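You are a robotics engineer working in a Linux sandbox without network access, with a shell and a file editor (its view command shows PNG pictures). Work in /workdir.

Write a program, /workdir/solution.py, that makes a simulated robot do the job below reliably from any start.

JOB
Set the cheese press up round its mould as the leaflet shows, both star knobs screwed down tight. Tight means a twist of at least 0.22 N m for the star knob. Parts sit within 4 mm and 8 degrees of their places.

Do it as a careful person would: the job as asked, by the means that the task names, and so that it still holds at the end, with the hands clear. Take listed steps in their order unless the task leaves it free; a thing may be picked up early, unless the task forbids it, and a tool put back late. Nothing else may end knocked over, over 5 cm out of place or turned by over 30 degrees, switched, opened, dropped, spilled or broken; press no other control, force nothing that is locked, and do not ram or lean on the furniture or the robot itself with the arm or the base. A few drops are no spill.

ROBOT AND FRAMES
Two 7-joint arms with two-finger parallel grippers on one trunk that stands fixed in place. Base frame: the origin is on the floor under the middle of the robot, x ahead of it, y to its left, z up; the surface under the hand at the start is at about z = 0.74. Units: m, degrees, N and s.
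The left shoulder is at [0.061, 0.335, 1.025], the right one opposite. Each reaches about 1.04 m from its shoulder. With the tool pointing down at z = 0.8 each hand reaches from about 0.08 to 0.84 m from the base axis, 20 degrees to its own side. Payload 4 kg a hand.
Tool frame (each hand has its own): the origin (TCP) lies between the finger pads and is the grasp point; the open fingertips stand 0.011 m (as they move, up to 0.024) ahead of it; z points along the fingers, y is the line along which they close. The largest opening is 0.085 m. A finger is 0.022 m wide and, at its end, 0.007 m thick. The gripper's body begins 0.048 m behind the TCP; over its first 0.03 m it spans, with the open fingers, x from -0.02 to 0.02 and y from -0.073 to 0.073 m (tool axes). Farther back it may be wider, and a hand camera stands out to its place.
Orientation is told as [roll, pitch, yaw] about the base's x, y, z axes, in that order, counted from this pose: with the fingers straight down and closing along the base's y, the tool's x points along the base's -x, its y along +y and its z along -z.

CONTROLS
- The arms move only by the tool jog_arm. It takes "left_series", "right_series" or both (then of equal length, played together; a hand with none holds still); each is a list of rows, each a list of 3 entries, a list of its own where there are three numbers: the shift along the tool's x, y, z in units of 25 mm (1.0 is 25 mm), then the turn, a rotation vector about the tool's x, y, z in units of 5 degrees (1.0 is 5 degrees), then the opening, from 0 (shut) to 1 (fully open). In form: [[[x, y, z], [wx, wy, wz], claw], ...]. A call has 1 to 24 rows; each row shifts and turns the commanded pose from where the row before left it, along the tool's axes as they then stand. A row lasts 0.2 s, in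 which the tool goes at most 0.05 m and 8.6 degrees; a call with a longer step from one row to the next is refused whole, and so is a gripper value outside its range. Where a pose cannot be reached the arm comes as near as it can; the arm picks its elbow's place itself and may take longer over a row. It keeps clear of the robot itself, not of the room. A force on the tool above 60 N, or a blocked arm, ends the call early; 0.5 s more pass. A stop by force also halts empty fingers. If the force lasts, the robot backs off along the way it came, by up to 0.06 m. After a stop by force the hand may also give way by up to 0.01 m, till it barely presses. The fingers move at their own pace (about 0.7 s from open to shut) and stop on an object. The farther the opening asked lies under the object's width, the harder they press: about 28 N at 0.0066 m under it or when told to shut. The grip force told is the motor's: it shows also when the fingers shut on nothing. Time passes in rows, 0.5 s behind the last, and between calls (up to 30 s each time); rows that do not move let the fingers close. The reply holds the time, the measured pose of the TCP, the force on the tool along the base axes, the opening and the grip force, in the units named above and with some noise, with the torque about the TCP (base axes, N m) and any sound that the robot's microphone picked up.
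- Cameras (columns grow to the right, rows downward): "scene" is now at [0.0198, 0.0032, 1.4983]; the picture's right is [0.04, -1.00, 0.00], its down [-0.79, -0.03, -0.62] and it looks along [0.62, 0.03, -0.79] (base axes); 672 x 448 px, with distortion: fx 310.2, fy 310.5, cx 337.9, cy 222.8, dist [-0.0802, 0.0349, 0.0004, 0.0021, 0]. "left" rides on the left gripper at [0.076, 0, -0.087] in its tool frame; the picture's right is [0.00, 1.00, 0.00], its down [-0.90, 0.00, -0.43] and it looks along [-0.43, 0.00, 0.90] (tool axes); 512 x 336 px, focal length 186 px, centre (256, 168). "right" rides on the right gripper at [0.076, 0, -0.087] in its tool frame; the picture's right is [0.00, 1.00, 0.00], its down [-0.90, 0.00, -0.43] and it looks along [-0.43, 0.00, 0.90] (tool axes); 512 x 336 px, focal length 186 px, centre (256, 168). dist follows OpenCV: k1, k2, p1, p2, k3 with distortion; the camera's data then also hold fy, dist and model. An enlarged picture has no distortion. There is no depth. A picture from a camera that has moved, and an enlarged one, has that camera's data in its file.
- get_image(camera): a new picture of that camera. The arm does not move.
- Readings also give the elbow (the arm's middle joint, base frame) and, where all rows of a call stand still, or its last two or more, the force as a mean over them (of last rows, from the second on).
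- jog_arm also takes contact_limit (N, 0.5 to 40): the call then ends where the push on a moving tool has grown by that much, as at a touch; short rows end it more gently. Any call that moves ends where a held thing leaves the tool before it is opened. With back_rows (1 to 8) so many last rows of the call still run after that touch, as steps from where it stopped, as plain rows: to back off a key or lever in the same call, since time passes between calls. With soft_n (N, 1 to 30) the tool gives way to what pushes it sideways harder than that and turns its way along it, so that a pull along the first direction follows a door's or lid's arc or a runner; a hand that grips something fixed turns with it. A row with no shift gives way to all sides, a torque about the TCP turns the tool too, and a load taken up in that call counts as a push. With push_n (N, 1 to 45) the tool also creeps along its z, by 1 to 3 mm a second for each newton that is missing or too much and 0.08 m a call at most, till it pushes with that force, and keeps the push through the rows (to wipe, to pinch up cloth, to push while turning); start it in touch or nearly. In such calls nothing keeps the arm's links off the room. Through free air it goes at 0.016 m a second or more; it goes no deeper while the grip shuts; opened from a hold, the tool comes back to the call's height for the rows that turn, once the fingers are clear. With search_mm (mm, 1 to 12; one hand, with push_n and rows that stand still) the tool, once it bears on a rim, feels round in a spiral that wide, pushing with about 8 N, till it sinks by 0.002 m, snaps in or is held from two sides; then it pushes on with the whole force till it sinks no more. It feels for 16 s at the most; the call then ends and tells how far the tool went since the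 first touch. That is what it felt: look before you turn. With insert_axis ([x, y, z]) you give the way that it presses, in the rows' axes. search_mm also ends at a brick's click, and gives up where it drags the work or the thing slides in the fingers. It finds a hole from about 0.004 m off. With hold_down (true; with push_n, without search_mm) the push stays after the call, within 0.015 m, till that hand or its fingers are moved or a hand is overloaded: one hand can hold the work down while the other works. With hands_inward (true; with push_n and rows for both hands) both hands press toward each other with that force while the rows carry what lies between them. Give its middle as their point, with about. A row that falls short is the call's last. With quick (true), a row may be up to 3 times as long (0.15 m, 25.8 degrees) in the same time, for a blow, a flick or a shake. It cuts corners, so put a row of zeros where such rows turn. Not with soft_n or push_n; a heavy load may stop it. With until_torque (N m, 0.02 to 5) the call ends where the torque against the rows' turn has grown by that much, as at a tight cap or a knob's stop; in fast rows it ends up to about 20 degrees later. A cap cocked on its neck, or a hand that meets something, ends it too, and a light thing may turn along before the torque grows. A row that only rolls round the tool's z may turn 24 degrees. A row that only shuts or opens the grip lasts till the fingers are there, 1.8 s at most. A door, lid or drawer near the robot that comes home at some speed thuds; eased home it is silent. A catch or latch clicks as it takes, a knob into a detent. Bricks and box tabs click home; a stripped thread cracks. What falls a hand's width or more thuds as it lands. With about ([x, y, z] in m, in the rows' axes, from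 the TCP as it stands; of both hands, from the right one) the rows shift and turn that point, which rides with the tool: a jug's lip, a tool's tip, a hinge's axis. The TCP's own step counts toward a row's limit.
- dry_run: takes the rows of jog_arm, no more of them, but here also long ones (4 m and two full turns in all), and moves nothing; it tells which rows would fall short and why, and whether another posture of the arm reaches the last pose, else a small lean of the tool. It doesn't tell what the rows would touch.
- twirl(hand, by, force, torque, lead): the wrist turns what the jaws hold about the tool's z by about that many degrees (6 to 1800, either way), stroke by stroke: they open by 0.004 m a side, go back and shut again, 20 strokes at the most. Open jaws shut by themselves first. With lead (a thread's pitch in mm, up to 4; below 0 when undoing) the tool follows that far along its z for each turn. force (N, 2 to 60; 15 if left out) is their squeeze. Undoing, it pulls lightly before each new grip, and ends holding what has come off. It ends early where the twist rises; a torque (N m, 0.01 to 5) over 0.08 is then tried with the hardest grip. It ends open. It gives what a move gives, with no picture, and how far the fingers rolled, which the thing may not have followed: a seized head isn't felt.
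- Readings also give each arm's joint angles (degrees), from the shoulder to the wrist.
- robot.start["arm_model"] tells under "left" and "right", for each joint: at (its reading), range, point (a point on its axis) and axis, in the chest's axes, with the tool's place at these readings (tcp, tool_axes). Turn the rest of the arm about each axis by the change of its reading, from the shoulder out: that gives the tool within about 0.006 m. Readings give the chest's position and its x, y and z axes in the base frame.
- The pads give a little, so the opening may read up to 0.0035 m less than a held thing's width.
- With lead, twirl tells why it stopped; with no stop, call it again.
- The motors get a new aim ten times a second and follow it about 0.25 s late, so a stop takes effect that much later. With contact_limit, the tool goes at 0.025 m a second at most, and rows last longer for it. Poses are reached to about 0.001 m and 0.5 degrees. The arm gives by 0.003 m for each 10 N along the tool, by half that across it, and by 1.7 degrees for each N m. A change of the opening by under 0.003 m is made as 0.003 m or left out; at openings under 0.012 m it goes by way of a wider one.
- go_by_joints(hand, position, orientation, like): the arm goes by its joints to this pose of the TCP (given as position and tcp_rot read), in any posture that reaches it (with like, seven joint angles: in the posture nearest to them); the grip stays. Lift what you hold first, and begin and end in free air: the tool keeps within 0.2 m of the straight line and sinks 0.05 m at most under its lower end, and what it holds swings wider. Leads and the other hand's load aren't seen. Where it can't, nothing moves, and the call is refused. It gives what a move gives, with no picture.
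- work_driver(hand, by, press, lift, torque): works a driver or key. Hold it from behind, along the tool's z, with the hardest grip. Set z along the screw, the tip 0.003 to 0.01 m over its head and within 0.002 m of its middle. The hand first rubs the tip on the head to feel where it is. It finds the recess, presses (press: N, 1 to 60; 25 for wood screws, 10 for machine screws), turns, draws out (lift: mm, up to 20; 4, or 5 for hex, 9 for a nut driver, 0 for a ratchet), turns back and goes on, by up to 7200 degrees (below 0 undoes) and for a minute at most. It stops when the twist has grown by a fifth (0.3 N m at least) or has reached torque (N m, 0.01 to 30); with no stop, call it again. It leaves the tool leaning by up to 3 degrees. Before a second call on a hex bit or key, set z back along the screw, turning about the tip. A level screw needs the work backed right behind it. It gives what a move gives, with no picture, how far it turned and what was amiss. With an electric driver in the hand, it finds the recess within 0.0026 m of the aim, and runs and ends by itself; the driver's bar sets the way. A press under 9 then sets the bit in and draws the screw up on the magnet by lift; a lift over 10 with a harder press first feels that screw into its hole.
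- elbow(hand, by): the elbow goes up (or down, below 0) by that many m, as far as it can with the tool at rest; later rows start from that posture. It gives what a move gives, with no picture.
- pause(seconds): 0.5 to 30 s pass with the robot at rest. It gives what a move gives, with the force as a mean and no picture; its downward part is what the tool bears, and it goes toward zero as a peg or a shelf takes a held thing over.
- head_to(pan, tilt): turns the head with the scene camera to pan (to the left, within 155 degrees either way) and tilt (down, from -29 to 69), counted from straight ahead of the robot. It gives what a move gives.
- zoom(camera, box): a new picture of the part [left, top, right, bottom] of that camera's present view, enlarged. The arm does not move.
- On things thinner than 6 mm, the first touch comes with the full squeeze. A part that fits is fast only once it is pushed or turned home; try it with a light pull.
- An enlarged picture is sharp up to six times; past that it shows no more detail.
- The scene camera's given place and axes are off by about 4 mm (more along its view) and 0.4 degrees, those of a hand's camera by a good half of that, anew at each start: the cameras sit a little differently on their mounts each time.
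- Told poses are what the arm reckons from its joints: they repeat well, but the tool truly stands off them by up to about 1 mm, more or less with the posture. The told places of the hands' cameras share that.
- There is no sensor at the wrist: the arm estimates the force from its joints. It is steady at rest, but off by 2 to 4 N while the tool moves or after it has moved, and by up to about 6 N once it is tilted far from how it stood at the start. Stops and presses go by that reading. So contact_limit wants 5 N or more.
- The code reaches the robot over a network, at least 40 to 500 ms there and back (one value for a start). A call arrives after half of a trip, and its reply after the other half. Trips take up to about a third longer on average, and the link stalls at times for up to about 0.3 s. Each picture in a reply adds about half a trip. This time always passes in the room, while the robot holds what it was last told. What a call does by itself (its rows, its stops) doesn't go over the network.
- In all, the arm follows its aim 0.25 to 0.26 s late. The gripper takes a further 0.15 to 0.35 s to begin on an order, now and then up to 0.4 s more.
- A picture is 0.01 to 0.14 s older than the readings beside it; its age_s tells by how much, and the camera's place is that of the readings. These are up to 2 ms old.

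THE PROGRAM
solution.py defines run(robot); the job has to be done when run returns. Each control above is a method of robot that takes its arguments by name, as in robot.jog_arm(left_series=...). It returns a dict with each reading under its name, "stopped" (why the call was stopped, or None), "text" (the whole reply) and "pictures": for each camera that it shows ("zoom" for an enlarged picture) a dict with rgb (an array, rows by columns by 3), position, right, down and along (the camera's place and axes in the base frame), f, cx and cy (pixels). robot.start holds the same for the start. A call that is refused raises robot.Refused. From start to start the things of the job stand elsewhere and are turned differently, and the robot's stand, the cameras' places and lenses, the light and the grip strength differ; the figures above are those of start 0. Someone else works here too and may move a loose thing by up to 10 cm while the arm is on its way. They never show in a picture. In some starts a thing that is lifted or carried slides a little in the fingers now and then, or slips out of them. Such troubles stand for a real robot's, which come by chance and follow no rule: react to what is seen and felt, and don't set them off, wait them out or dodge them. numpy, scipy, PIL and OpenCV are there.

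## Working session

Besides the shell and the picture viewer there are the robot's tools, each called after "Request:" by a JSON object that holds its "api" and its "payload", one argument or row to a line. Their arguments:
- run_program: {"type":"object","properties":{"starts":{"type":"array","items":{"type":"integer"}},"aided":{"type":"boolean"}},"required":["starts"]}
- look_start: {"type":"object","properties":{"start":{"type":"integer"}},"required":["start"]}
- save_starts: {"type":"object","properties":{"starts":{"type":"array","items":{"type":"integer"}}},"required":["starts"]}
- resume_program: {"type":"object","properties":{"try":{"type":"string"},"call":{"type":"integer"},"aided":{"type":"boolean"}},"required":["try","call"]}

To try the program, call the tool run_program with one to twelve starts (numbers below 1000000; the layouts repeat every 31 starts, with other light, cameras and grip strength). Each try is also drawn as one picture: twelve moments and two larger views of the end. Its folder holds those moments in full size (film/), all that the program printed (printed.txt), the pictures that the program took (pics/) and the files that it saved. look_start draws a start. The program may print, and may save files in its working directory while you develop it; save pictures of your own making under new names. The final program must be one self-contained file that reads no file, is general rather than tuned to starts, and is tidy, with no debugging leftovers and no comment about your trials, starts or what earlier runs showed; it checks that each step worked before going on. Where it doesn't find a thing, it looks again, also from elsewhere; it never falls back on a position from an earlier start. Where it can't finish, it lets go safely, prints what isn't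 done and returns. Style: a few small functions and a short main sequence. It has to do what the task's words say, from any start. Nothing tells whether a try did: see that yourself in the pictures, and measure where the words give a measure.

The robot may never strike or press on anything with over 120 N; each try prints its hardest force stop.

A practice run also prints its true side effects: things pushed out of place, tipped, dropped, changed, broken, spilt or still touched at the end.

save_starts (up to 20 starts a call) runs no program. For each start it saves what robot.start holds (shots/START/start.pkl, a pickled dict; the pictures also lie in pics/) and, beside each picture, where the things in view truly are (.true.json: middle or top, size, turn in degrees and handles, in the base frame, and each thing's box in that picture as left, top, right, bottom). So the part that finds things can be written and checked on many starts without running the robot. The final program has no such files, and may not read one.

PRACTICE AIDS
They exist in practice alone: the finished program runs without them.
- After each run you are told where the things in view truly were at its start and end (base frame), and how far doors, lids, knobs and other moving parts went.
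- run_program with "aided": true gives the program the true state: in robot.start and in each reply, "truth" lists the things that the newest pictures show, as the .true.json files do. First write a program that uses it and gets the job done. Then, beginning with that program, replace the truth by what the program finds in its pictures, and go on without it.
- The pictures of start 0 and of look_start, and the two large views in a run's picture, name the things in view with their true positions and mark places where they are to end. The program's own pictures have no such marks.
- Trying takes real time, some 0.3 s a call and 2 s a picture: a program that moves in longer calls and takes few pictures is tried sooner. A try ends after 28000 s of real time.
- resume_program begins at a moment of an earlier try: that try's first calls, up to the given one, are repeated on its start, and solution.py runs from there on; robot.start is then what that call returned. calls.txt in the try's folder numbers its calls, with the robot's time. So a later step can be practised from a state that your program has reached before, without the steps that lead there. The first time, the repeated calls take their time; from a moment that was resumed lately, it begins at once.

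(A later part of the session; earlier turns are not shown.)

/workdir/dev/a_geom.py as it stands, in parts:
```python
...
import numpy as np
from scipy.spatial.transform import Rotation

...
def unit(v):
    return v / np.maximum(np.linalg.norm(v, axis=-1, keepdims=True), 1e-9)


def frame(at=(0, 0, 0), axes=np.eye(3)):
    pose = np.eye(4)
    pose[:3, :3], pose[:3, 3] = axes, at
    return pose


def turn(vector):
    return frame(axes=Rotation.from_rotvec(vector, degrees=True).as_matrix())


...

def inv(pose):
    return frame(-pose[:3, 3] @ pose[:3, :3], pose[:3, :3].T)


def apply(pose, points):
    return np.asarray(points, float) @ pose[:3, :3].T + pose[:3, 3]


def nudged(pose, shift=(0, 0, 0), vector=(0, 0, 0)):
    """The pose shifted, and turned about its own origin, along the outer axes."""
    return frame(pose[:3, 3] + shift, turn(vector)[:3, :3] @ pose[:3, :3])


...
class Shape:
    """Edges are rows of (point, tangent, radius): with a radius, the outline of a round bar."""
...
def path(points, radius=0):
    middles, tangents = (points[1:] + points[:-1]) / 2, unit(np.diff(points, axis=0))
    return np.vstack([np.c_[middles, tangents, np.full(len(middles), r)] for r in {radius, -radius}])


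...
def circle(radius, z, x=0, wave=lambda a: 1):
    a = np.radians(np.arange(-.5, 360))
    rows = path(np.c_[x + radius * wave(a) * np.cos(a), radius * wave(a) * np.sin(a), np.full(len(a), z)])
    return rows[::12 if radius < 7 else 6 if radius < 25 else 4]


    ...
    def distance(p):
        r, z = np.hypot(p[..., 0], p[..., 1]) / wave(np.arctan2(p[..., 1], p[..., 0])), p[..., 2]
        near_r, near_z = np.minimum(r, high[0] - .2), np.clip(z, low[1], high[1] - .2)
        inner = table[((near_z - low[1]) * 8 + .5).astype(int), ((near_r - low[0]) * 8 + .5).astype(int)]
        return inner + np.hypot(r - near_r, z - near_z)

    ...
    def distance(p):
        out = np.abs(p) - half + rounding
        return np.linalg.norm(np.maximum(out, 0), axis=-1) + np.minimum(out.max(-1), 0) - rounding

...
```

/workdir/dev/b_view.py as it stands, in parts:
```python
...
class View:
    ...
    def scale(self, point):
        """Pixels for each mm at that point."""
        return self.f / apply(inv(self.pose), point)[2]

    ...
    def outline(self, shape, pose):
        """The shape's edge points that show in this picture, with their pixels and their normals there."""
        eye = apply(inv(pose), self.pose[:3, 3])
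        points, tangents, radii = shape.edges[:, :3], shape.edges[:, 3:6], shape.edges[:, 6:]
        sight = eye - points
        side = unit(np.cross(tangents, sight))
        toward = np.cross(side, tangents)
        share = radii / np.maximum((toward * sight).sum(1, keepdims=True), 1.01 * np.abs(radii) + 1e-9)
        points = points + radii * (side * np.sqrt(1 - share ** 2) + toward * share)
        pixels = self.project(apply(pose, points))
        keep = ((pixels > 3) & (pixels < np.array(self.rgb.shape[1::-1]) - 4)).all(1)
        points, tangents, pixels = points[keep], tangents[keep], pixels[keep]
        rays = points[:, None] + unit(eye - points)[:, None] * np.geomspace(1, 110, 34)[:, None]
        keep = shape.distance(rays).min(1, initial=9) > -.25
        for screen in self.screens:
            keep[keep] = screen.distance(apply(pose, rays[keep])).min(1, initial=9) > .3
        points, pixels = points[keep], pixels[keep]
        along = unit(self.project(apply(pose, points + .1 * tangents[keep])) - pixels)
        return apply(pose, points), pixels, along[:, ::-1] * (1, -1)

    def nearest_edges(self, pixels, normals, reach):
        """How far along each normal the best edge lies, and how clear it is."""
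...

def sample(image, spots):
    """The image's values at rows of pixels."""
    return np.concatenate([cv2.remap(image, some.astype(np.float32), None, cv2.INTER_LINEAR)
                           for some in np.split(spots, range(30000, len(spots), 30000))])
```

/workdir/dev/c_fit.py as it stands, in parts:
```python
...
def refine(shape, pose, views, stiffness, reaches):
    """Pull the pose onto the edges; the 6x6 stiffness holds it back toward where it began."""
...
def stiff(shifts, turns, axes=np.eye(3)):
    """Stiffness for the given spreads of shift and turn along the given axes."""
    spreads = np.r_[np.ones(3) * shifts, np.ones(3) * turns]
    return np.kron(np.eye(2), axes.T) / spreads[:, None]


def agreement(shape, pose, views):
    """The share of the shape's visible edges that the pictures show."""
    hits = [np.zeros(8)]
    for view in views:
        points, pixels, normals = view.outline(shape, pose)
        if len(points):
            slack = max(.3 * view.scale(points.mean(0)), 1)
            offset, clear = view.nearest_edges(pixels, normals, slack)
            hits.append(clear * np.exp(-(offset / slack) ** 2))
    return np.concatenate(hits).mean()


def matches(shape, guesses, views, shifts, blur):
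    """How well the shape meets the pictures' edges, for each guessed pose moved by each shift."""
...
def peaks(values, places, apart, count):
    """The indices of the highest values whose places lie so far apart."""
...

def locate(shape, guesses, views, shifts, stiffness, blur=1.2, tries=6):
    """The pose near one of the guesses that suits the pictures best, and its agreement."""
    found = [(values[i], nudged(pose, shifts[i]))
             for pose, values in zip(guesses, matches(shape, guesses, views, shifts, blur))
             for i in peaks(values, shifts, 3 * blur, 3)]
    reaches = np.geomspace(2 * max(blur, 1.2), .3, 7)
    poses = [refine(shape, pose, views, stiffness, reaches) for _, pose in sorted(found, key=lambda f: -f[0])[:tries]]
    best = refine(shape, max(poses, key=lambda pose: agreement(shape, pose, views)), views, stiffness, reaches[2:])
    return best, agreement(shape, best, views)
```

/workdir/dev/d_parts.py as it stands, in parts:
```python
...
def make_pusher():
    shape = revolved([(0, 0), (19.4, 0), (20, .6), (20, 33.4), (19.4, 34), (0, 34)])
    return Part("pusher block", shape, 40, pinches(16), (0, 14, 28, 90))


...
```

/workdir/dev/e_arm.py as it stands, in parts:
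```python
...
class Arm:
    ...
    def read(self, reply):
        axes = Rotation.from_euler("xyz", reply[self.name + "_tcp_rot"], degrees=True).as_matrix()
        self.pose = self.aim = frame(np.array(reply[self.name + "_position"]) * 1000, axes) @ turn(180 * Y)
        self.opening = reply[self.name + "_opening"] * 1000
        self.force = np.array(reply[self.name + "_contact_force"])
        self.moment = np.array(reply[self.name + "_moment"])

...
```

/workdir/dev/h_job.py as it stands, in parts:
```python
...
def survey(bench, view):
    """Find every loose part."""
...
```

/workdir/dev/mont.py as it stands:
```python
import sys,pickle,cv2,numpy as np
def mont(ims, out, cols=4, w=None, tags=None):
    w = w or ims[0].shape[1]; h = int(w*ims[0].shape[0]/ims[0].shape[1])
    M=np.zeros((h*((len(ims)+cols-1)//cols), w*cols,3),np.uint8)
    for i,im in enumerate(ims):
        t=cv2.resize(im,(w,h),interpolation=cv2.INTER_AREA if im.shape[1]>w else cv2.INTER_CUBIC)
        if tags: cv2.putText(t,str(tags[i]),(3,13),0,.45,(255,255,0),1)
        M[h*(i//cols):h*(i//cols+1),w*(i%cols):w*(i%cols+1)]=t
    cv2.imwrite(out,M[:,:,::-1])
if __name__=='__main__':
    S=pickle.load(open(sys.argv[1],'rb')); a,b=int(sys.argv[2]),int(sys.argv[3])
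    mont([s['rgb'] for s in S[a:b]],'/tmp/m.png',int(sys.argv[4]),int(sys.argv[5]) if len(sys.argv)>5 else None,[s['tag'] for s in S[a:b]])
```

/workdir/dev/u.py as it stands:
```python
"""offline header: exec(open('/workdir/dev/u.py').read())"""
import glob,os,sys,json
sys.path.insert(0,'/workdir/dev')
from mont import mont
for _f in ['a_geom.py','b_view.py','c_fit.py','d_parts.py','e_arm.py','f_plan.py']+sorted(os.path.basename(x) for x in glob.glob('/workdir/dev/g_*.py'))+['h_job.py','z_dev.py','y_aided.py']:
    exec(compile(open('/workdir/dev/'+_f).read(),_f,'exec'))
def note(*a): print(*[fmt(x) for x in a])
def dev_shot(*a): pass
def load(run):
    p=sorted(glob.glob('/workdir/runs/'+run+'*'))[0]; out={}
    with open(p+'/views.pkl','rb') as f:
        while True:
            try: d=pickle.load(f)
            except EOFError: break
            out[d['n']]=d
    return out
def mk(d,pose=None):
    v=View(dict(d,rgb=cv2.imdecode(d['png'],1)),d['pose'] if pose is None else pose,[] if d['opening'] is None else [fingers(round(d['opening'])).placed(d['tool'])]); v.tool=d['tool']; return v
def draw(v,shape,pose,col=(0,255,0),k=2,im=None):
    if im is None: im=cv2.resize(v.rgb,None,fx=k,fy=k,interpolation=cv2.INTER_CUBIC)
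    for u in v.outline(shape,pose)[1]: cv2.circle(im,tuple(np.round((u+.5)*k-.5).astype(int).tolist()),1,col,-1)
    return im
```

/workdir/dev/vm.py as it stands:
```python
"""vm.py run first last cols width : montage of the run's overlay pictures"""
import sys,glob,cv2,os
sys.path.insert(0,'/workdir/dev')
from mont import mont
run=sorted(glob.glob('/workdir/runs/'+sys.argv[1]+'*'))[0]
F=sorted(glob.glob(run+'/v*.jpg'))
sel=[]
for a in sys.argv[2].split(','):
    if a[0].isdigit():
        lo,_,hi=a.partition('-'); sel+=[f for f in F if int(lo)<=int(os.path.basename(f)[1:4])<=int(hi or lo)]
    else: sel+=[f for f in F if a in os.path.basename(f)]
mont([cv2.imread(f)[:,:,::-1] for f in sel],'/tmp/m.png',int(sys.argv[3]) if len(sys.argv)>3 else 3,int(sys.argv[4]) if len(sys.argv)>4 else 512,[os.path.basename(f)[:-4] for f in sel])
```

View /tmp/m.png

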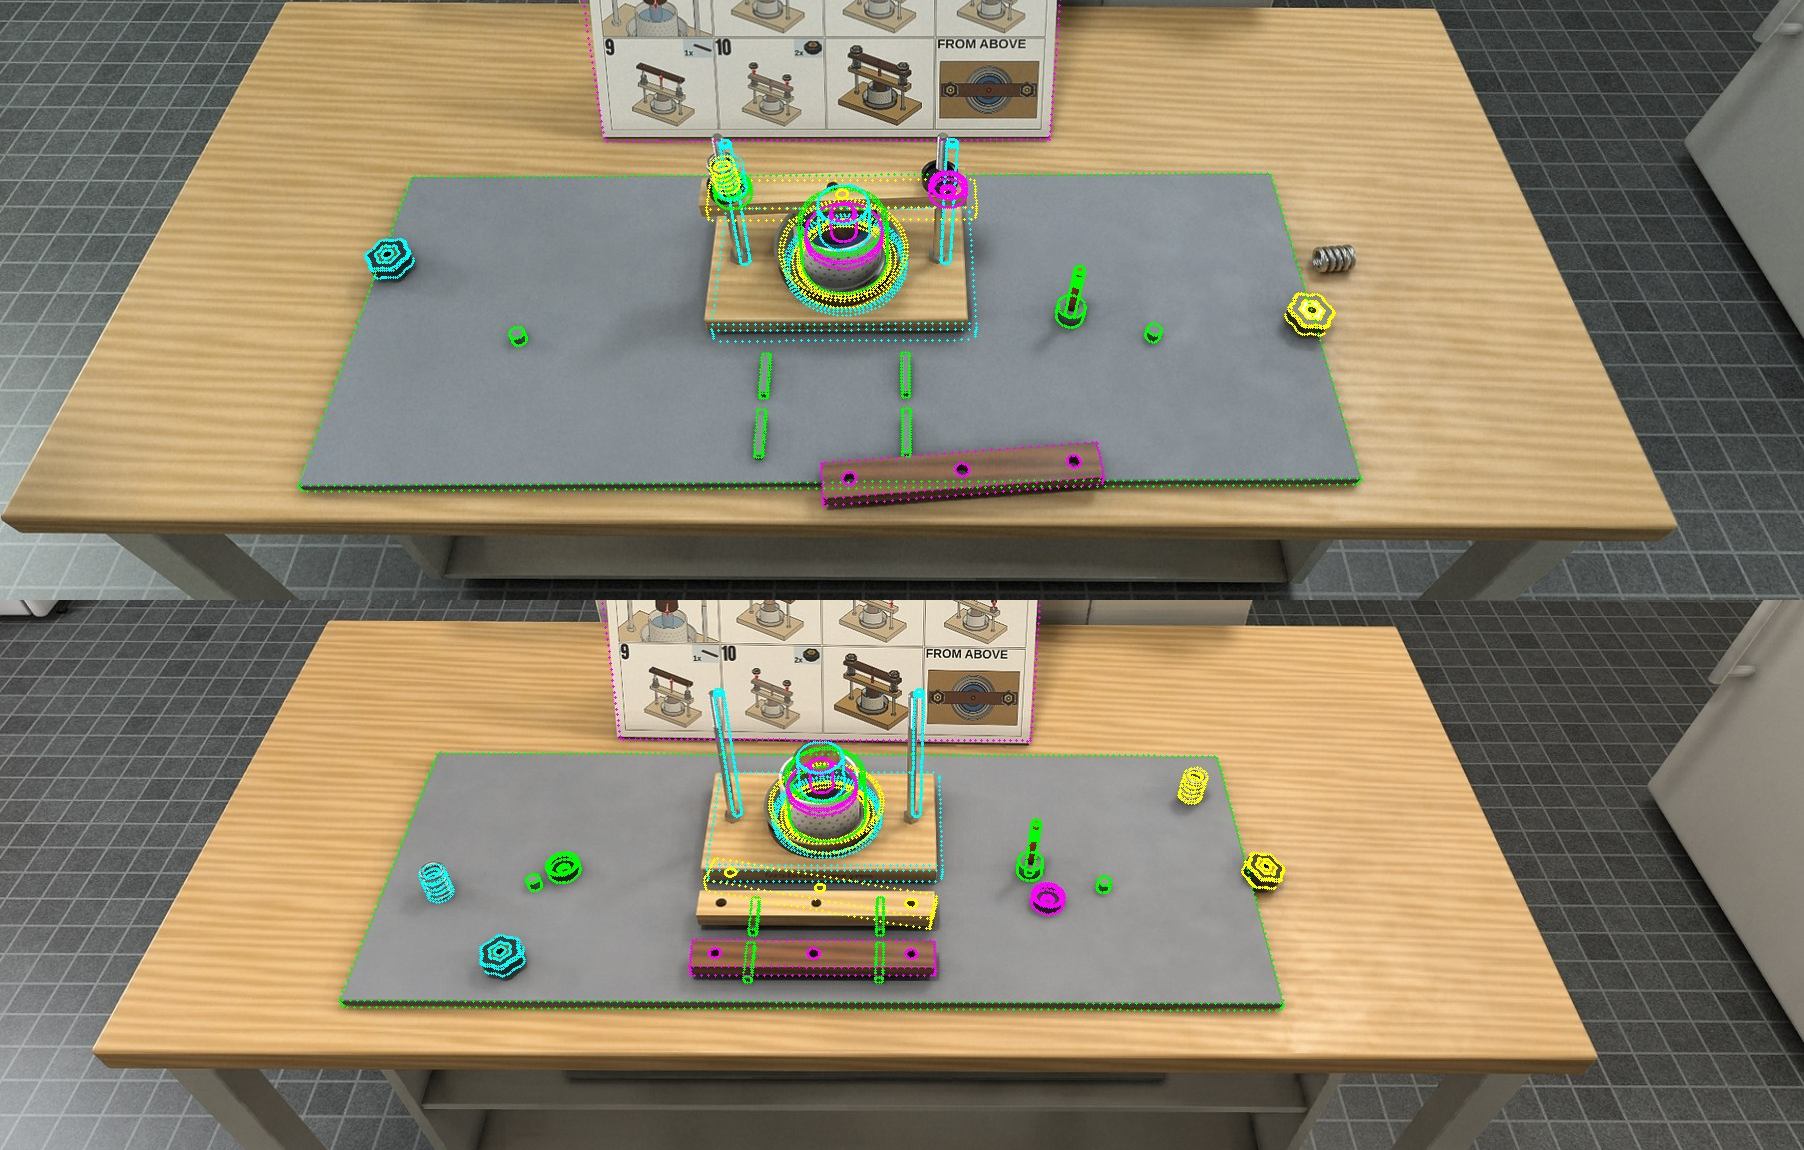

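```bash
cd /workdir; for s in 34 32; do grep -E "strokes|turned|  base|  knob|TROUBLE|TIGHT" runs/026_start$s/log.txt | sed -E 's/^\[([0-9]+) r[0-9]+ c[0-9]+\] +/\1 /; s/  +/ /g; s/\[ /[/g; s/-0\. /0 /g; s/ 0\. / 0 /g' | awk '/ turned|strokes/{printf "\n"} {printf "%s | ", $0}' | sed -E 's/ \| [0-9]+ / | /g' | cut -c1-230 | head -42; echo; done; ls runs/026_start34 | grep -E "_base" | tail -32 | tr '\n' ' '
```

```text
493 TROUBLE the spring is not where it was seen | TROUBLE the spring is not where it was seen | TROUBLE the spring is not where it was seen | 
869 strokes 3.47 left 0.00 79.73 210 | base 0.60 [-0.78 -1.42 0 0 0 0 ] | knob 0.64 -0.28 [-0.05 1.19 0.76] 164.02 | 
898 turned 210.13 False [-0.1 1.18 1.34] [2.9 4. 0.7] 0.12 33.60 | base 0.30 [-2.88 -0.55 0 0 0 -3.22] | knob 0.65 208.16 [-2.54 0.89 0.18] 163.29 | 
919 turned 210.03 False [0.17 0.21 0.46] [2. 2.2 -1.4] 0.15 34.00 | base 0.09 [-0.34 0.43 0 0 0 -2.62] | TROUBLE the base is not where it was | 
974 strokes 2.97 left 0.00 78.64 210 | base 0.53 [-1.54 -0.55 0 0 0 -0.33] | knob 0.65 -0.54 [1.21 0.88 -0.59] 164.00 | 
999 turned 210.04 False [0.35 0.05 0.15] [0.1 0.3 2.1] 0.27 34.00 | base 0.30 [-2.66 -2.08 0 0 0 -3.11] | knob 0.65 207.10 [-2.08 1.84 -1.26] 163.28 | 
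1018 turned 210.14 False [0.81 0.52 0.47] [2.5 2.8 0.1] 0.20 33.60 | base 0.18 [-0.04 2.07 0 0 0 -3.1 ] | TROUBLE the base is not where it was | 
1076 strokes 2.97 left 0.00 79.13 210 | base 0.53 [-1.52 -1.06 0 0 0 -0.24] | knob 0.64 -0.03 [1.11 0.96 -0.94] 162.96 | 
1100 turned 209.83 False [0.88 1.02 0.09] [2.2 3.4 -0.1] 0.20 32.40 | base 0.32 [-2.52 -1.37 0 0 0 -3.33] | knob 0.65 205.00 [-2.11 1.42 -1.57] 162.25 | 
1121 turned 210.13 False [0.91 1.42 0.08] [0.6 5.2 0.4] 0.18 32.80 | base 0.12 [-0.1 1.64 0 0 0 -3.07] | TROUBLE the base is not where it was | 
1179 strokes 2.97 left 0.00 77.78 210 | base 0.51 [-1.81 -0.67 0 0 0 -0.18] | knob 0.64 -0.37 [1.52 0.97 -0.83] 161.29 | 
1203 turned 210.18 False [-0.07 -0.04 0.47] [0.9 0.7 -0.5] 0.11 33.60 | base 0.48 [0.07 1.08 0 0 0 0.01] | knob 0.66 210.85 [-0.55 -0.99 -1.56] 160.55 | 
1223 turned 210.28 False [0.42 0.18 0.86] [0.9 0.1 0.3] 0.10 34.00 | base 0.46 [-0.01 -0.02 0 0 0 0.02] | knob 0.68 209.82 [-0.1 -0.27 -1. ] 159.77 | 
1244 turned 210.08 False [0.95 1.27 0.39] [1.6 2.8 0.1] 0.01 34.00 | base 0.45 [0.19 0.02 0 0 0 0 ] | knob 0.66 210.09 [-0.05 0.13 -1.16] 159.04 | 
1264 turned 209.88 False [0.7 0.72 0.72] [0.7 4.2 -0.1] 0.03 33.60 | base 0.41 [-0.04 -0.6 0 0 0 -0.02] | knob 0.69 209.48 [-0.56 0.67 -1.06] 158.31 | 
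1285 turned 210.08 False [-0.04 0.55 0.94] [2.3 4.2 -0.9] 0.13 32.40 | base 0.31 [-3.31 -1.43 0 0 0 -3. ] | knob 0.66 205.50 [-1.49 1.36 -1.32] 157.60 | 
1305 turned 210.08 False [0.14 0.69 0.46] [0.1 4.6 -0.7] 0.05 32.40 | base 0.25 [-0.34 2.07 0 0 0 -3. ] | knob 0.43 207.54 [-3.94 -1.11 -1.96] 156.88 | 
1321 turned 32.48 False [-0.37 -0.15 0.92] [0.6 0.5 0 ] 0.10 33.20 | base 0.24 [6.08 -0.85 0 0 0 3.59] | knob 0.68 38.60 [-1.4 0.33 -0.73] 156.28 | 
1330 strokes 3.08 left 0.00 74.09 210 | base 0.69 [-3.9 0.66 0 0 0 3.03] | knob 0.65 -0.27 [2.05 0.72 0.91] 164.00 | 
1348 turned 210.29 False [0.46 0.49 0.05] [2.2 2. -1.5] 0.26 32.40 | base 0.47 [0.15 0.59 0 0 0 -0.14] | knob 0.64 210.40 [-0.33 -1.01 0.23] 163.28 | 
1369 turned 210.09 False [0.53 0.1 0.28] [0. 2.3 -1.1] 0.15 32.80 | base 0.50 [-0.28 -0.13 0 0 0 0 ] | knob 0.68 213.39 [-0.15 0 0.46] 162.54 | 
1390 turned 209.99 False [1.06 0.93 0.61] [1.7 2.6 -0.9] 0.24 33.20 | base 0.50 [-0.08 -0.05 0 0 0 -0.14] | knob 0.67 210.71 [0.14 0.07 0.32] 161.81 | 
1411 turned 210.29 False [1.1 0.51 0.85] [0.5 1.4 1.3] 0.12 34.00 | base 0.49 [0.05 -0.33 0 0 0 0.01] | knob 0.69 209.93 [-0.12 0.02 0.44] 161.08 | 
1432 turned 209.89 False [0.75 0.92 0.27] [2.5 2.2 -2.1] 0.24 34.00 | base 0.51 [-0.06 -0.03 0 0 0 -0.06] | knob 0.66 209.90 [0.06 0.02 0.1 ] 160.36 | 
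1454 turned 210.29 False [0.43 0.53 0.59] [1.2 2.6 0 ] 0.24 33.60 | base 0.50 [-0.45 0.08 0 0. 0 -0.15] | knob 0.69 207.89 [-0.08 -0.02 0.48] 159.65 | 
1475 turned 210.19 False [1.08 0.78 1.1 ] [2.8 3.7 -1.5] 0.06 32.40 | base 0.49 [0.17 -0.15 0 0 0 -0.14] | knob 0.65 209.77 [0.09 0.05 0.28] 158.96 | 
1498 turned 209.99 False [0.31 0.41 0.79] [2.1 3.6 0 ] 0.14 32.80 | base 0.47 [-0.29 0.11 0 0. 0 -0.02] | knob 0.69 211.26 [-0.14 -0.04 0.3 ] 158.33 | 
1520 turned 209.89 False [0.27 0.73 0.72] [0. 4.7 -0.6] 0.19 33.60 | base 0.46 [-0.33 -0.49 0 0 0 -0.37] | knob 0.65 209.89 [0.18 0.39 -0.4 ] 157.90 | 
1545 turned 209.89 False [0.55 0.69 0.35] [1.2 4.1 -0.3] 0.26 34.00 | base 0.46 [-0.07 0.48 0 0 0. -0.09] | knob 0.68 208.39 [0.29 0.74 -1.91] 158.09 | 
1567 turned 210.29 False [-0.24 0.57 0.97] [-1. 0.6 0.4] 0.13 33.20 | base 0.34 [0.09 0.18 0 0 0 -0.27] | knob 0.66 238.25 [0.18 3.07 -5.5 ] 159.60 | 
1582 turned 1.89 True [-0.22 0.32 0.33] [1.2 0.5 -1.8] -0.05 32.80 | base 0.26 [1.35 -2.91 0 0 0 -2.66] | knob 0.12 -13.57 [2.92 2.54 -1.52] 163.93 | TROUBLE the knob is not where it was | TROUBLE the knob is not where it was seen

607 TROUBLE the spring is not where it was seen | 
879 strokes 2.96 right 0.00 168.09 270 | base 0.56 [0.22 -1.05 0 0. 0 -0.33] | knob 0.67 0.26 [-0.32 0.56 0.15] 163.99 | 
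901 turned 269.79 False [-0.32 0.34 0.17] [0. 3.2 0.4] 0.01 32.80 | base 0.73 [-1.05 0.9 0 0 0 0.25] | knob 0.71 270.75 [0.57 -0.95 0.12] 163.05 | 
925 turned 269.89 False [-0.37 0.73 0.51] [-0.3 3.3 -0.3] -0.12 33.80 | base 0.73 [-0.22 -0.01 0 0 0 0.25] | knob 0.68 269.65 [-0.24 0.17 -0.02] 162.11 | 
950 turned 270.09 False [0.05 0.6 0.55] [0.7 2.7 -0.8] -0.07 32.80 | base 0.69 [-0.29 -0.21 0 0 0. 0.06] | knob 0.71 270.79 [0.02 -0.05 -0.15] 161.17 | 
974 turned 269.99 False [-0.49 0.57 1.19] [1. 3.5 -0.1] 0.07 33.80 | base 0.70 [-0.8 0.18 0 0 0 0.37] | knob 0.69 270.15 [0.08 0.03 -0.11] 160.23 | 
998 turned 269.89 False [-0.94 -0.08 1.03] [-1.6 2.4 -0.5] -0.06 32.40 | base 0.71 [-0.36 0.09 0 0 0 0.4 ] | knob 0.71 270.73 [-0.13 -0.12 -0.08] 159.29 | 
1022 turned 269.99 False [-0.08 0.91 0.77] [0.2 2.6 -0.4] 0.02 33.80 | base 0.73 [-0.45 0.04 0 0 0 0.17] | knob 0.68 269.90 [0. 0.14 0.06] 158.35 | 
1045 turned 269.89 False [0.3 0.35 1.71] [1. 1.8 0.6] 0.09 32.40 | base 0.72 [0.11 0.03 0 0 0 0.05] | knob 0.70 270.40 [-0.07 -0.1 0.08] 157.41 | 
1069 turned 269.89 False [0.44 0.62 0.75] [0.5 2.6 -0.3] -0.04 33.80 | base 0.75 [-0.37 -0.01 0 0 0 0.05] | knob 0.69 270.15 [0.08 0.05 0.06] 156.47 | 
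1087 turned 53.29 False [-0.1 0.69 0.84] [1.1 3.4 -0.3] 0.02 32.40 | base 0.58 [-0.37 -0.9 0 0 0 0.39] | knob 0.72 53.94 [0.17 1.6 -0.12] 156.28 | 
1096 strokes 2.90 right 0.00 156.31 270 | base 0.55 [0.86 0.78 0 0 0 0.12] | knob 0.67 -0.56 [-0.32 -0.04 0.2 ] 163.98 | 
1117 turned 270.31 False [0.86 -0.02 1.08] [3. 1.4 -0.6] 0.04 32.40 | base 0.57 [1.53 0.22 0 0 0 -1.39] | knob 0.69 265.14 [0.81 -1.34 0.35] 163.06 | 
1142 turned 270.11 False [0.3 0.21 1. ] [1.3 2.8 -0.8] 0.00 33.80 | base 0.55 [-0.07 -0.2 0 0 0 -0.12] | knob 0.72 270.01 [-0.03 -0.02 0.42] 162.12 | 
1167 turned 270.11 False [0.28 0.25 0.84] [0.5 2.8 -0.1] 0.05 32.40 | base 0.56 [0.19 -0.24 0 0 0 -0.38] | knob 0.69 269.37 [-0.09 0.04 0.26] 161.18 | 
1193 turned 270.01 False [-0.48 -0.3 0.88] [-2.8 -0.1 -1. ] -0.03 33.80 | base 0.55 [0.51 -0.97 0 0 0 -0.11] | knob 0.71 269.32 [-0.06 -0.09 0.41] 160.24 | 
1219 turned 270.31 False [0.03 -0.02 1.02] [0. 0 -0.9] 0.04 32.40 | base 0.53 [0.17 -0.73 0 0 0 -0.34] | knob 0.69 270.25 [0.03 0.13 0.05] 159.30 | 
1244 turned 269.91 False [0.21 0.52 1.46] [2.1 3.4 0.1] 0.01 33.80 | base 0.54 [0.06 0.05 0 0 0 -0.1 ] | knob 0.71 269.84 [0.01 -0.11 0.36] 158.37 | 
1269 turned 269.81 False [0.49 0.49 1.19] [-0.1 3.3 0.9] 0.06 32.40 | base 0.51 [0.25 -0.22 0 0 0 -0.23] | knob 0.69 269.51 [0.07 0.1 0.36] 157.43 | 
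1294 turned 269.81 False [0.31 0.64 0.93] [1.3 3. -0.6] 0.20 33.80 | base 0.52 [-0.02 0.03 0 0 0 -0.08] | knob 0.72 269.44 [-0.13 -0.2 0.54] 156.49 | 
1313 turned 8.01 True [-0.13 0.92 0.76] [0.3 2.1 0.1] -0.01 32.40 | base 0.51 [0.13 -1.54 0 0 0 -0.02] | knob 0.72 6.03 [-0.51 1.88 0.27] 156.47 | 
1323 turned 1.90 True [-0.52 0.38 -0.34] [-0.1 0.4 -0.7] 0.00 32.80 | base 0.55 [-0.27 -0.11 0 0 0 -0.54] | knob 0.71 -0.03 [0.15 0.05 0.16] 156.47 | 
1333 turned 2.00 True [-0.53 -0.21 -0.04] [0.2 0.5 0.4] 0.00 32.80 | base 0.55 [-0.49 0.04 0 0 0 -0.61] | knob 0.70 0.45 [-0.06 -0.16 0.18] 156.47 | TIGHT 0 6.45 | 
1343 strokes 2.91 right 0.00 169.26 270 | base 0.51 [-0.4 -0.57 0 0 0 -0.17] | knob 0.67 -0.04 [-0.89 -0.69 0.34] 156.26 | 
1359 turned 19.56 False [-0.12 1.03 0.43] [0. 2.9 0.4] 0.19 33.80 | base 0.57 [0.2 0.07 0 0 0 0.05] | knob 0.69 19.68 [0.29 0.23 -0.05] 156.20 | 
1371 turned 19.70 False [0.17 0.42 0.19] [2. 3.2 -0.2] 0.10 33.80 | base 0.51 [-0.22 -0.52 0 0 0 0.26] | knob 0.70 19.66 [0.43 0.36 0.09] 156.14 | 
1384 turned 19.80 False [0.53 0.38 0.35] [3.2 0.1 1.6] 0.11 33.80 | base 0.56 [-0.26 -0.01 0 0 0 -0.12] | knob 0.72 19.43 [0.09 0.19 0 ] 156.10 | 
1395 turned 19.90 False [0.31 -0.57 0.59] [1.7 0.9 1.6] 0.11 33.80 | base 0.48 [-0.68 -0.4 0 0 0 0.14] | knob 0.68 20.21 [0.48 0.2 -0.03] 156.13 | 
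1407 turned 19.60 False [0.58 0.05 -0.54] [3.3 0.5 -0.6] 0.12 33.80 | base 0.39 [0.02 0.02 0 0. 0 0.05] | knob 0.72 19.44 [0.25 -0.33 0.01] 156.37 | 
1419 turned 19.60 False [0.09 -0.31 -0.27] [-0.3 -0.1 -0.5] 0.18 33.80 | base 0.32 [0.77 -0.7 0 0. 0 -0.15] | knob 0.54 19.36 [-0.3 -0.12 0.74] 157.21 | 
1431 turned 19.80 False [0.42 -0.44 0.49] [1.8 -0.8 -0.8] 0.16 33.80 | base 0.39 [1.68 -0.61 0 0 0 0.17] | knob 0.38 22.36 [1.77 -2.06 2.68] 159.88 | 
1443 turned 19.50 False [1.11 -2.18 0.53] [1.7 -5.9 -0.4] 0.23 33.80 | base 0.28 [5.6 -5.8 0 0 0 -0.41] | knob 0.12 1.74 [2.65 -2.63 -1.22] 169.65 | TROUBLE the knob is not where it was | TROUBLE the knob is not where it was seen 

v139_see_base.jpg v144_base.jpg v146_base.jpg v148_base.jpg v150_base.jpg v152_base.jpg v154_base.jpg v156_base.jpg v158_base.jpg v160_base.jpg v162_base.jpg v164_base.jpg v166_base.jpg v168_base.jpg v170_base.jpg v172_base.jpg v174_base.jpg v176_base.jpg v178_base.jpg v180_base.jpg v182_base.jpg v184_base.jpg v186_see_base.jpg v187_see_base.jpg v211_see_base.jpg v212_see_base.jpg v213_see_base.jpg v214_see_base.jpg v215_see_base.jpg v216_see_base.jpg v217_see_base.jpg v218_see_base.jpg 
```

```bash
cd /workdir; ls runs/026_start34 | grep -E "[0-9]_base" | head -12 | tr '\n' ' '; python3 - <<'E'
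import cv2,glob,sys
sys.path.insert(0,'/workdir/dev')
from mont import mont
F=[f for f in sorted(glob.glob('/workdir/runs/026_start34/v???_base.jpg'))][:3]
mont([cv2.imread(f)[:,:,::-1] for f in F],'/tmp/m.png',3,640,[f[22:-4] for f in F])
E
```

```text
v111_base.jpg v113_base.jpg v115_base.jpg v122_base.jpg v124_base.jpg v126_base.jpg v133_base.jpg v135_base.jpg v137_base.jpg v144_base.jpg v146_base.jpg v148_base.jpg 
```

View /tmp/m.png

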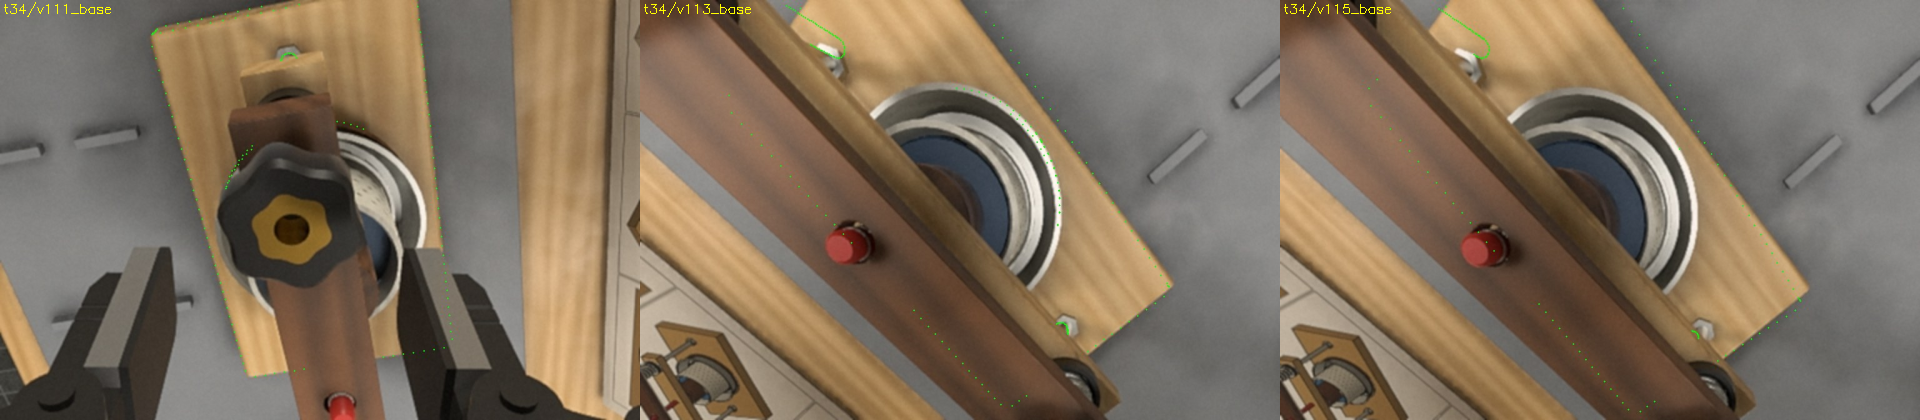

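```bash
cd /workdir; python3 dev/vm.py 026_start31 see_pusher 4 440; cat dev/s.py; ls runs/016_start3
```

```text
exec(open('/workdir/dev/u.py').read())
def sload(s,run='016'):
    d=pickle.load(open(f'/workdir/runs/{run}_start{s}/survey.pkl','rb'))
    return d, stitched(d['pics'],size=(2200,1300),centre=(1250 if s==6 else 1100,550))
SS=(0,1,2,3,4,5,6,7,8,9,11)
calls.txt
film
film.png
log.txt
pics
printed.txt
solution.py
survey.pkl
```

View /tmp/m.png

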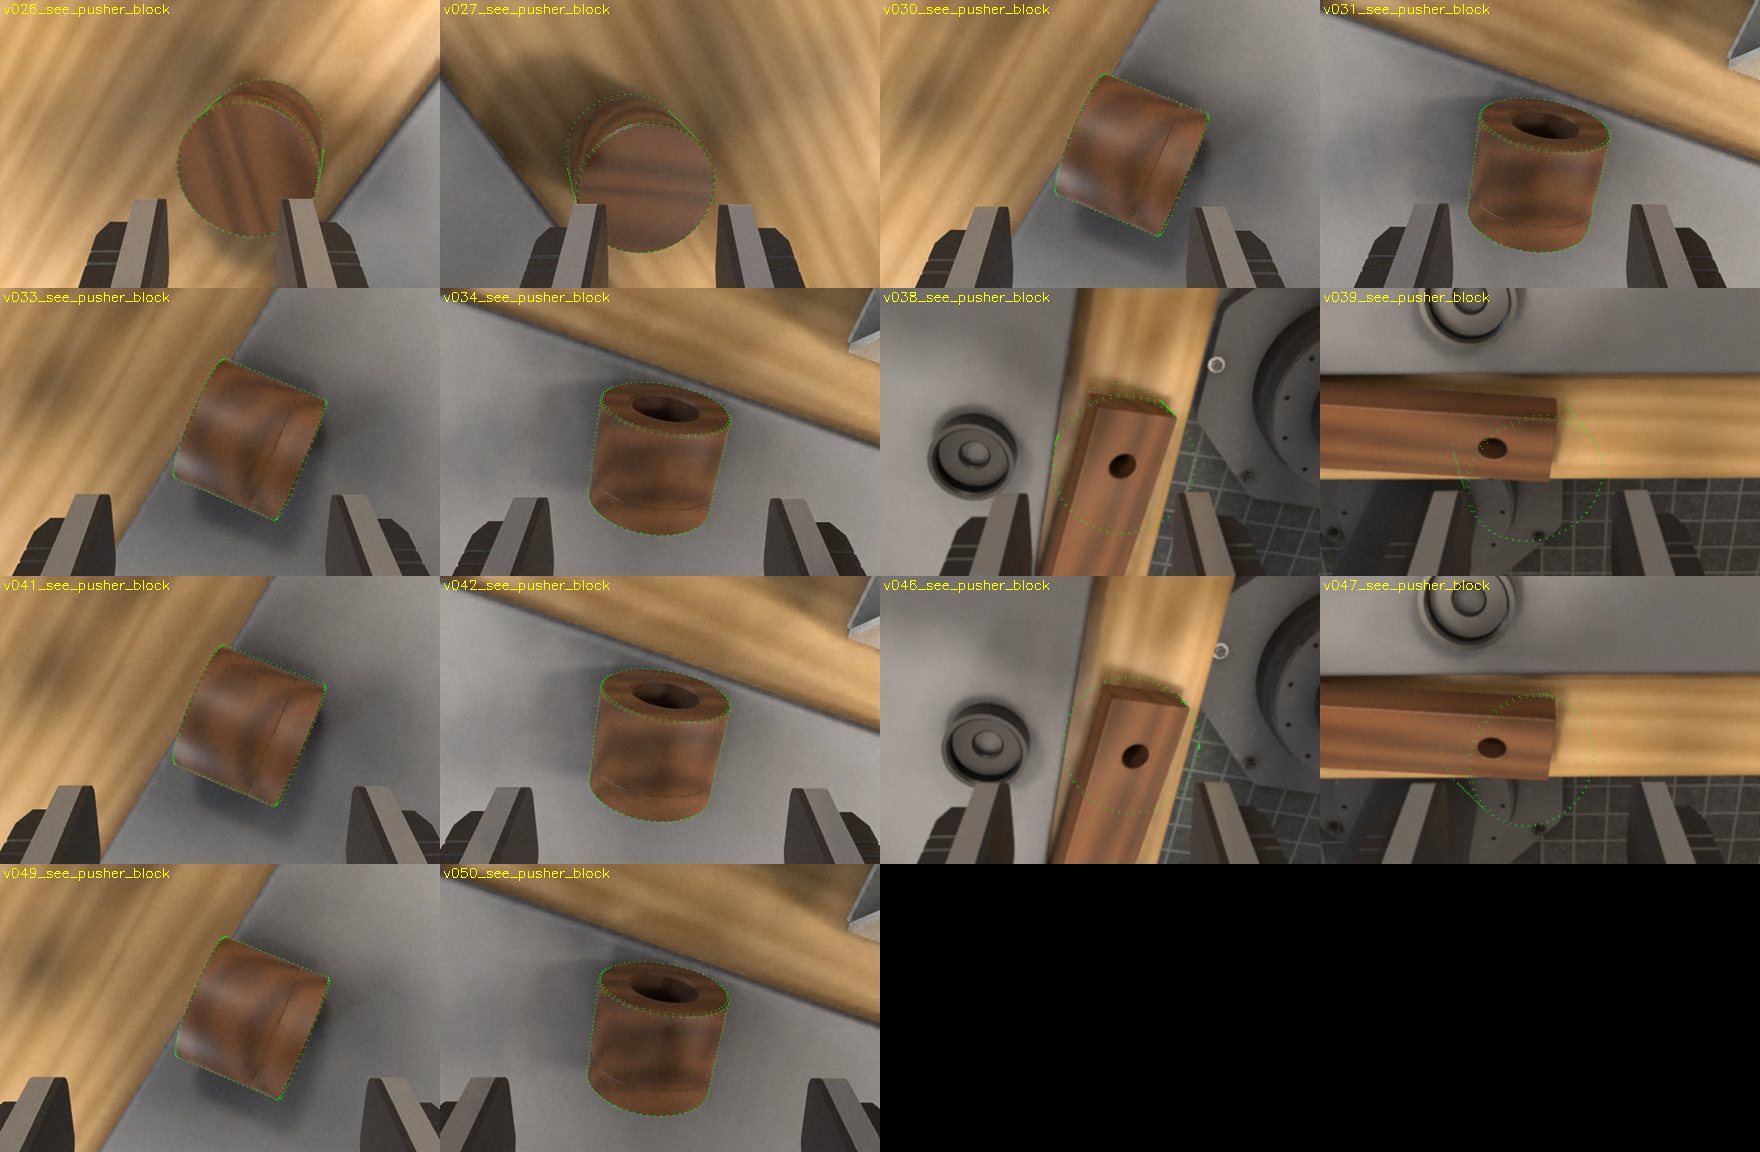

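```bash
cd /workdir; python3 - <<'E'
import cv2,glob,sys
sys.path.insert(0,'/workdir/dev')
from mont import mont
F=[f for s in (36,42) for k in ('held_mould','placed_mould','host_mould','host_follower') for f in sorted(glob.glob(f'/workdir/runs/026_start{s}/v???_{k}.jpg'))]
mont([cv2.imread(f)[:,:,::-1] for f in F],'/tmp/m.png',4,480,[f[22:-4] for f in F])
E
ls runs/026_start36/film; cat runs/026_start36/printed.txt | tail -3
```

```text
00_0s.png
01_46s.png
02_84s.png
03_104s.png
04_128s.png
05_168s.png
06_201s.png
07_254s.png
08_311s.png
09_370s.png
10_489s.png
11_570s.png
Trying again: the pale bar is not where it was seen.
Not done: the pale bar could not be put in its place
real 884.0883786678314 cpu 199.247434861
```

View /tmp/m.png

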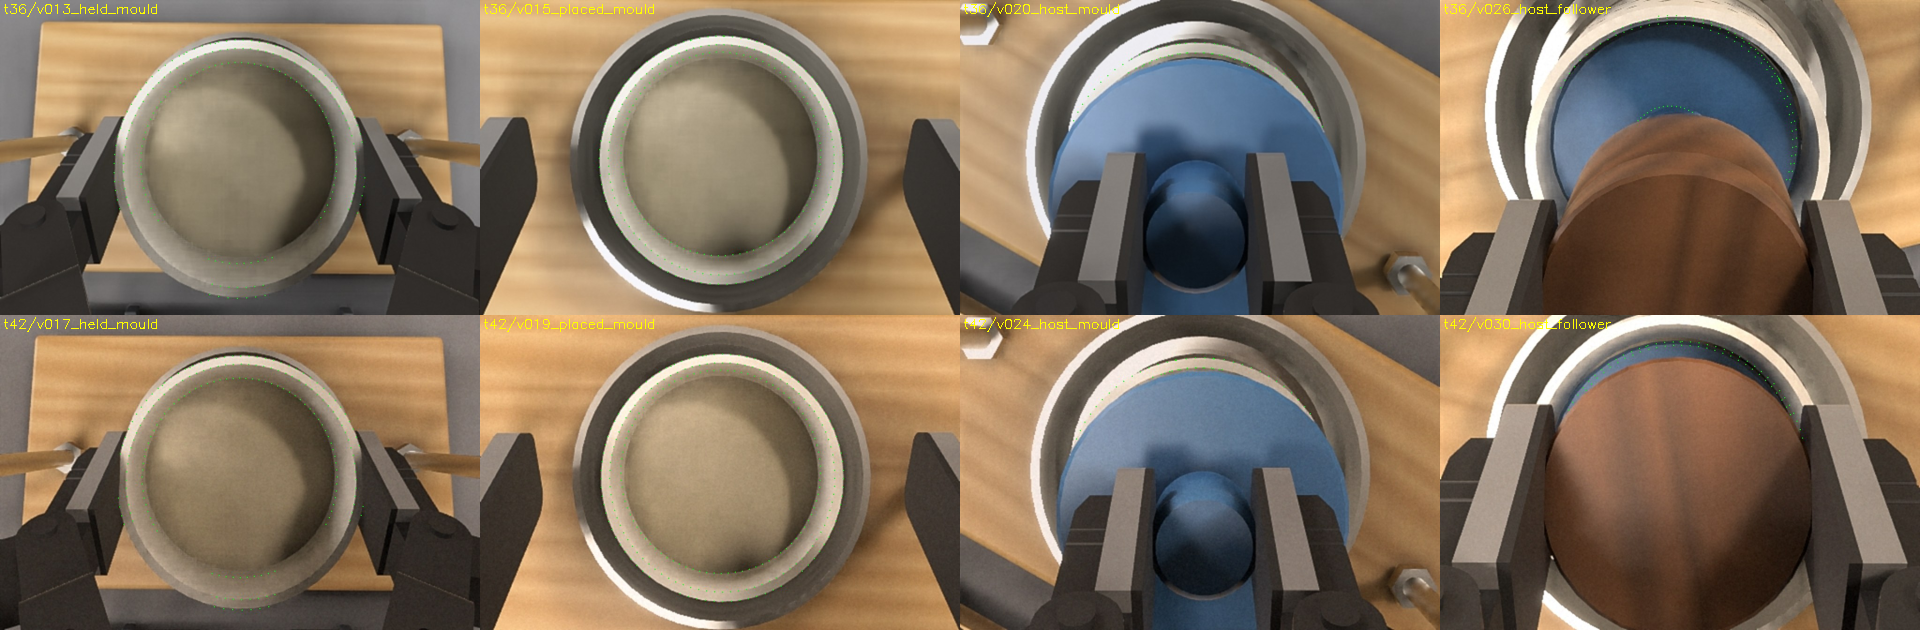

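```bash
cd /workdir; cp -r dev /tmp/dev_ctx5
cd dev; python3 - <<'E'
import re
def sub(f,a,b,n=1):
    s=open(f).read(); assert s.count(a)>=1,(f,a); open(f,'w').write(s.replace(a,b) if n==0 else s.replace(a,b,n))
sub('a_geom.py','''def inv(pose):
    return frame(-pose[:3, 3] @ pose[:3, :3], pose[:3, :3].T)


''','')
sub('a_geom.py','from scipy.spatial','from numpy.linalg import inv\nfrom scipy.spatial')
sub('b_view.py','''        for screen in self.screens:
            keep[keep] = screen.distance(apply(pose, rays[keep])).min(1, initial=9) > .3
''','''        for screen in self.screens:
            keep[keep] = in_sight(apply(pose, points[keep]), self.pose[:3, 3], screen)
''')
sub('b_view.py','''def sample(image''','''def in_sight(points, eye, screen):
    """Which of the points the screen does not hide from the eye."""
    way, span = unit(eye - points), np.linalg.norm(eye - points, axis=1)
    gone, clear = np.ones(len(points)), np.ones(len(points), bool)
    while (going := np.flatnonzero(clear & (gone < span))).size:
        room = screen.distance(points[going] + way[going] * gone[going, None])
        clear[going] = room > .3
        gone[going] += np.maximum(room, 3)
    return clear


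def sample(image''')
sub('c_fit.py','''def agreement(shape, pose, views):
    """The share of the shape's visible edges that the pictures show."""
    hits = [np.zeros(8)]
    for view in views:
        points, pixels, normals = view.outline(shape, pose)
        if len(points):
            slack = max(.3 * view.scale(points.mean(0)), 1)
            offset, clear = view.nearest_edges(pixels, normals, slack)
            hits.append(clear * np.exp(-(offset / slack) ** 2))
    return np.concatenate(hits).mean()
''','''def hits(shape, pose, views):
    """For each of the shape's visible edge points, how well the pictures show it."""
    found = [np.zeros(8)]
    for view in views:
        points, pixels, normals = view.outline(shape, pose)
        if len(points):
            slack = max(.3 * view.scale(points.mean(0)), 1)
            offset, clear = view.nearest_edges(pixels, normals, slack)
            found.append(clear * np.exp(-(offset / slack) ** 2))
    return np.concatenate(found)
''')
s=open('c_fit.py').read()
s=s[:s.index('def locate')]+'''def locate(shape, guesses, views, shifts, stiffness, blur=1.2, tries=6):
    """The pose near one of the guesses that suits the pictures best, and the share of its edges that they show."""
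    found = [(values[i], nudged(pose, shifts[i]))
             for pose, values in zip(guesses, matches(shape, guesses, views, shifts, blur))
             for i in peaks(values, shifts, 3 * blur, 3)]
    starts = [guesses[0], *(pose for _, pose in sorted(found, key=lambda f: -f[0])[:tries])]
    reaches = np.geomspace(2 * max(blur, 1.2), .3, 7)
    poses = [refine(shape, pose, views, stiffness, reaches) for pose in starts]
    best = refine(shape, max(poses, key=lambda pose: hits(shape, pose, views).mean()), views, stiffness, reaches[2:])
    return best, hits(shape, best, views).mean()
'''
open('c_fit.py','w').write(s)
E
cat > /tmp/t6.py <<'E'
exec(open('/workdir/dev/u.py').read())
V=load('026_start31')
p=make_pusher()
vs=[mk(V[n]) for n in (30,31,33,34,41,42,49,50)]
pose=V[30]['fits'][0]
print(pose[:3,2], pose[:3,3])
for flip in (0,1):
    P=pose@frame(34*Z)@turn(180*X) if flip else pose
    P=refine(p.shape,P,vs,stiff(5,5),(1,.7,.5,.3))
    for r in (9.8,10.1,10.4,10.7,11,11.3):
        sh=Shape(circle(r,0),p.shape.distance)
        h=hits(sh,P,vs); print(flip,r,len(h),h.mean())
E
OMP_NUM_THREADS=1 python3 /tmp/t6.py
```

```text
[0.98 0.2  0.  ] [708.85 241.82 771.46]
0 9.8 8 0.0
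0 10.1 8 0.0
0 10.4 8 0.0
0 10.7 8 0.0
0 11 8 0.0
0 11.3 8 0.0
1 9.8 248 0.0691404879730941
1 10.1 248 0.0950931796341334
1 10.4 248 0.16590978382905625
1 10.7 248 0.2769385669853635
1 11 248 0.40058488141509974
1 11.3 248 0.4423529502195247
```

```bash
cd /workdir/dev; sed -i 's/for r in (9.8,10.1,10.4,10.7,11,11.3)/for r in (11.1,11.3,11.5,11.7,12)/; s/for flip in (0,1)/for flip in (1,)/' /tmp/t6.py; cat >> /tmp/t6.py <<'E'
print(P[:3,2],P[:3,3])
im=draw(vs[1],Shape(circle(11.2,0),p.shape.distance),P,k=3); cv2.imwrite('/tmp/m.png',im[200:700,500:1200,::-1])
E
OMP_NUM_THREADS=1 python3 /tmp/t6.py; sed -n 1,3p /workdir/runs/026_start34/states.txt | cut -c1-200; wc -l /workdir/runs/026*/states.txt; python3 - <<'E'
import pickle
d=pickle.load(open('/workdir/runs/016_start3/survey.pkl','rb')); print(d.keys(), len(d['pics']), [ (p['rgb'].shape,round(p['f']),round(p['cx']),round(p['cy'])) for p in d['pics']], d['truth'][0])
E
```

```text
[0.98 0.2  0.  ] [708.85 241.82 771.46]
1 11.1 248 0.4222895876175176
1 11.3 248 0.4423529502195247
1 11.5 248 0.42110300900300374
1 11.7 248 0.3680938415261964
1 12 248 0.2596799652458964
[-0.98 -0.19 -0.  ] [742.17 248.51 771.59]
{'poses': [[[-0.010314223113860543, -0.9999468069860304, 0.0, 533.1736571664628], [0.9999468069860304, -0.010314223113860543, 0.0, 53.522927468131606], [0.0, 0.0, 1.0, 740.0], [0.0, 0.0, 0.0, 1.0]], [
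{'poses': [[[-0.010314223113860543, -0.9999468069860304, 0.0, 533.1736571664628], [0.9999468069860304, -0.010314223113860543, 0.0, 53.522927468131606], [0.0, 0.0, 1.0, 740.0], [0.0, 0.0, 0.0, 1.0]], [
{'poses': [[[-0.010314223113860543, -0.9999468069860304, 0.0, 533.1736571664628], [0.9999468069860304, -0.010314223113860543, 0.0, 53.522927468131606], [0.0, 0.0, 1.0, 740.0], [0.0, 0.0, 0.0, 1.0]], [
     4 /workdir/runs/026_start31/states.txt
    14 /workdir/runs/026_start32/states.txt
     8 /workdir/runs/026_start33/states.txt
    14 /workdir/runs/026_start34/states.txt
     5 /workdir/runs/026_start36/states.txt
    14 /workdir/runs/026_start42/states.txt
    59 total
dict_keys(['truth', 'pics', 'lens', 'head']) 6 [((448, 672, 3), 1262, 846, 173), ((448, 672, 3), 1281, 273, 135), ((448, 672, 3), 1206, -294, 100), ((448, 672, 3), 1515, 814, 518), ((448, 672, 3), 1527, 239, 484), ((448, 672, 3), 1454, -328, 445)] {'name': 'cheese press base', 'centre': [0.567, 0.049, 0.834], 'size': [0.21, 0.124, 0.168], 'yaw': -89.0, 'tilt': 0, 'foot_top_z': [0.75, 0.918]}
```

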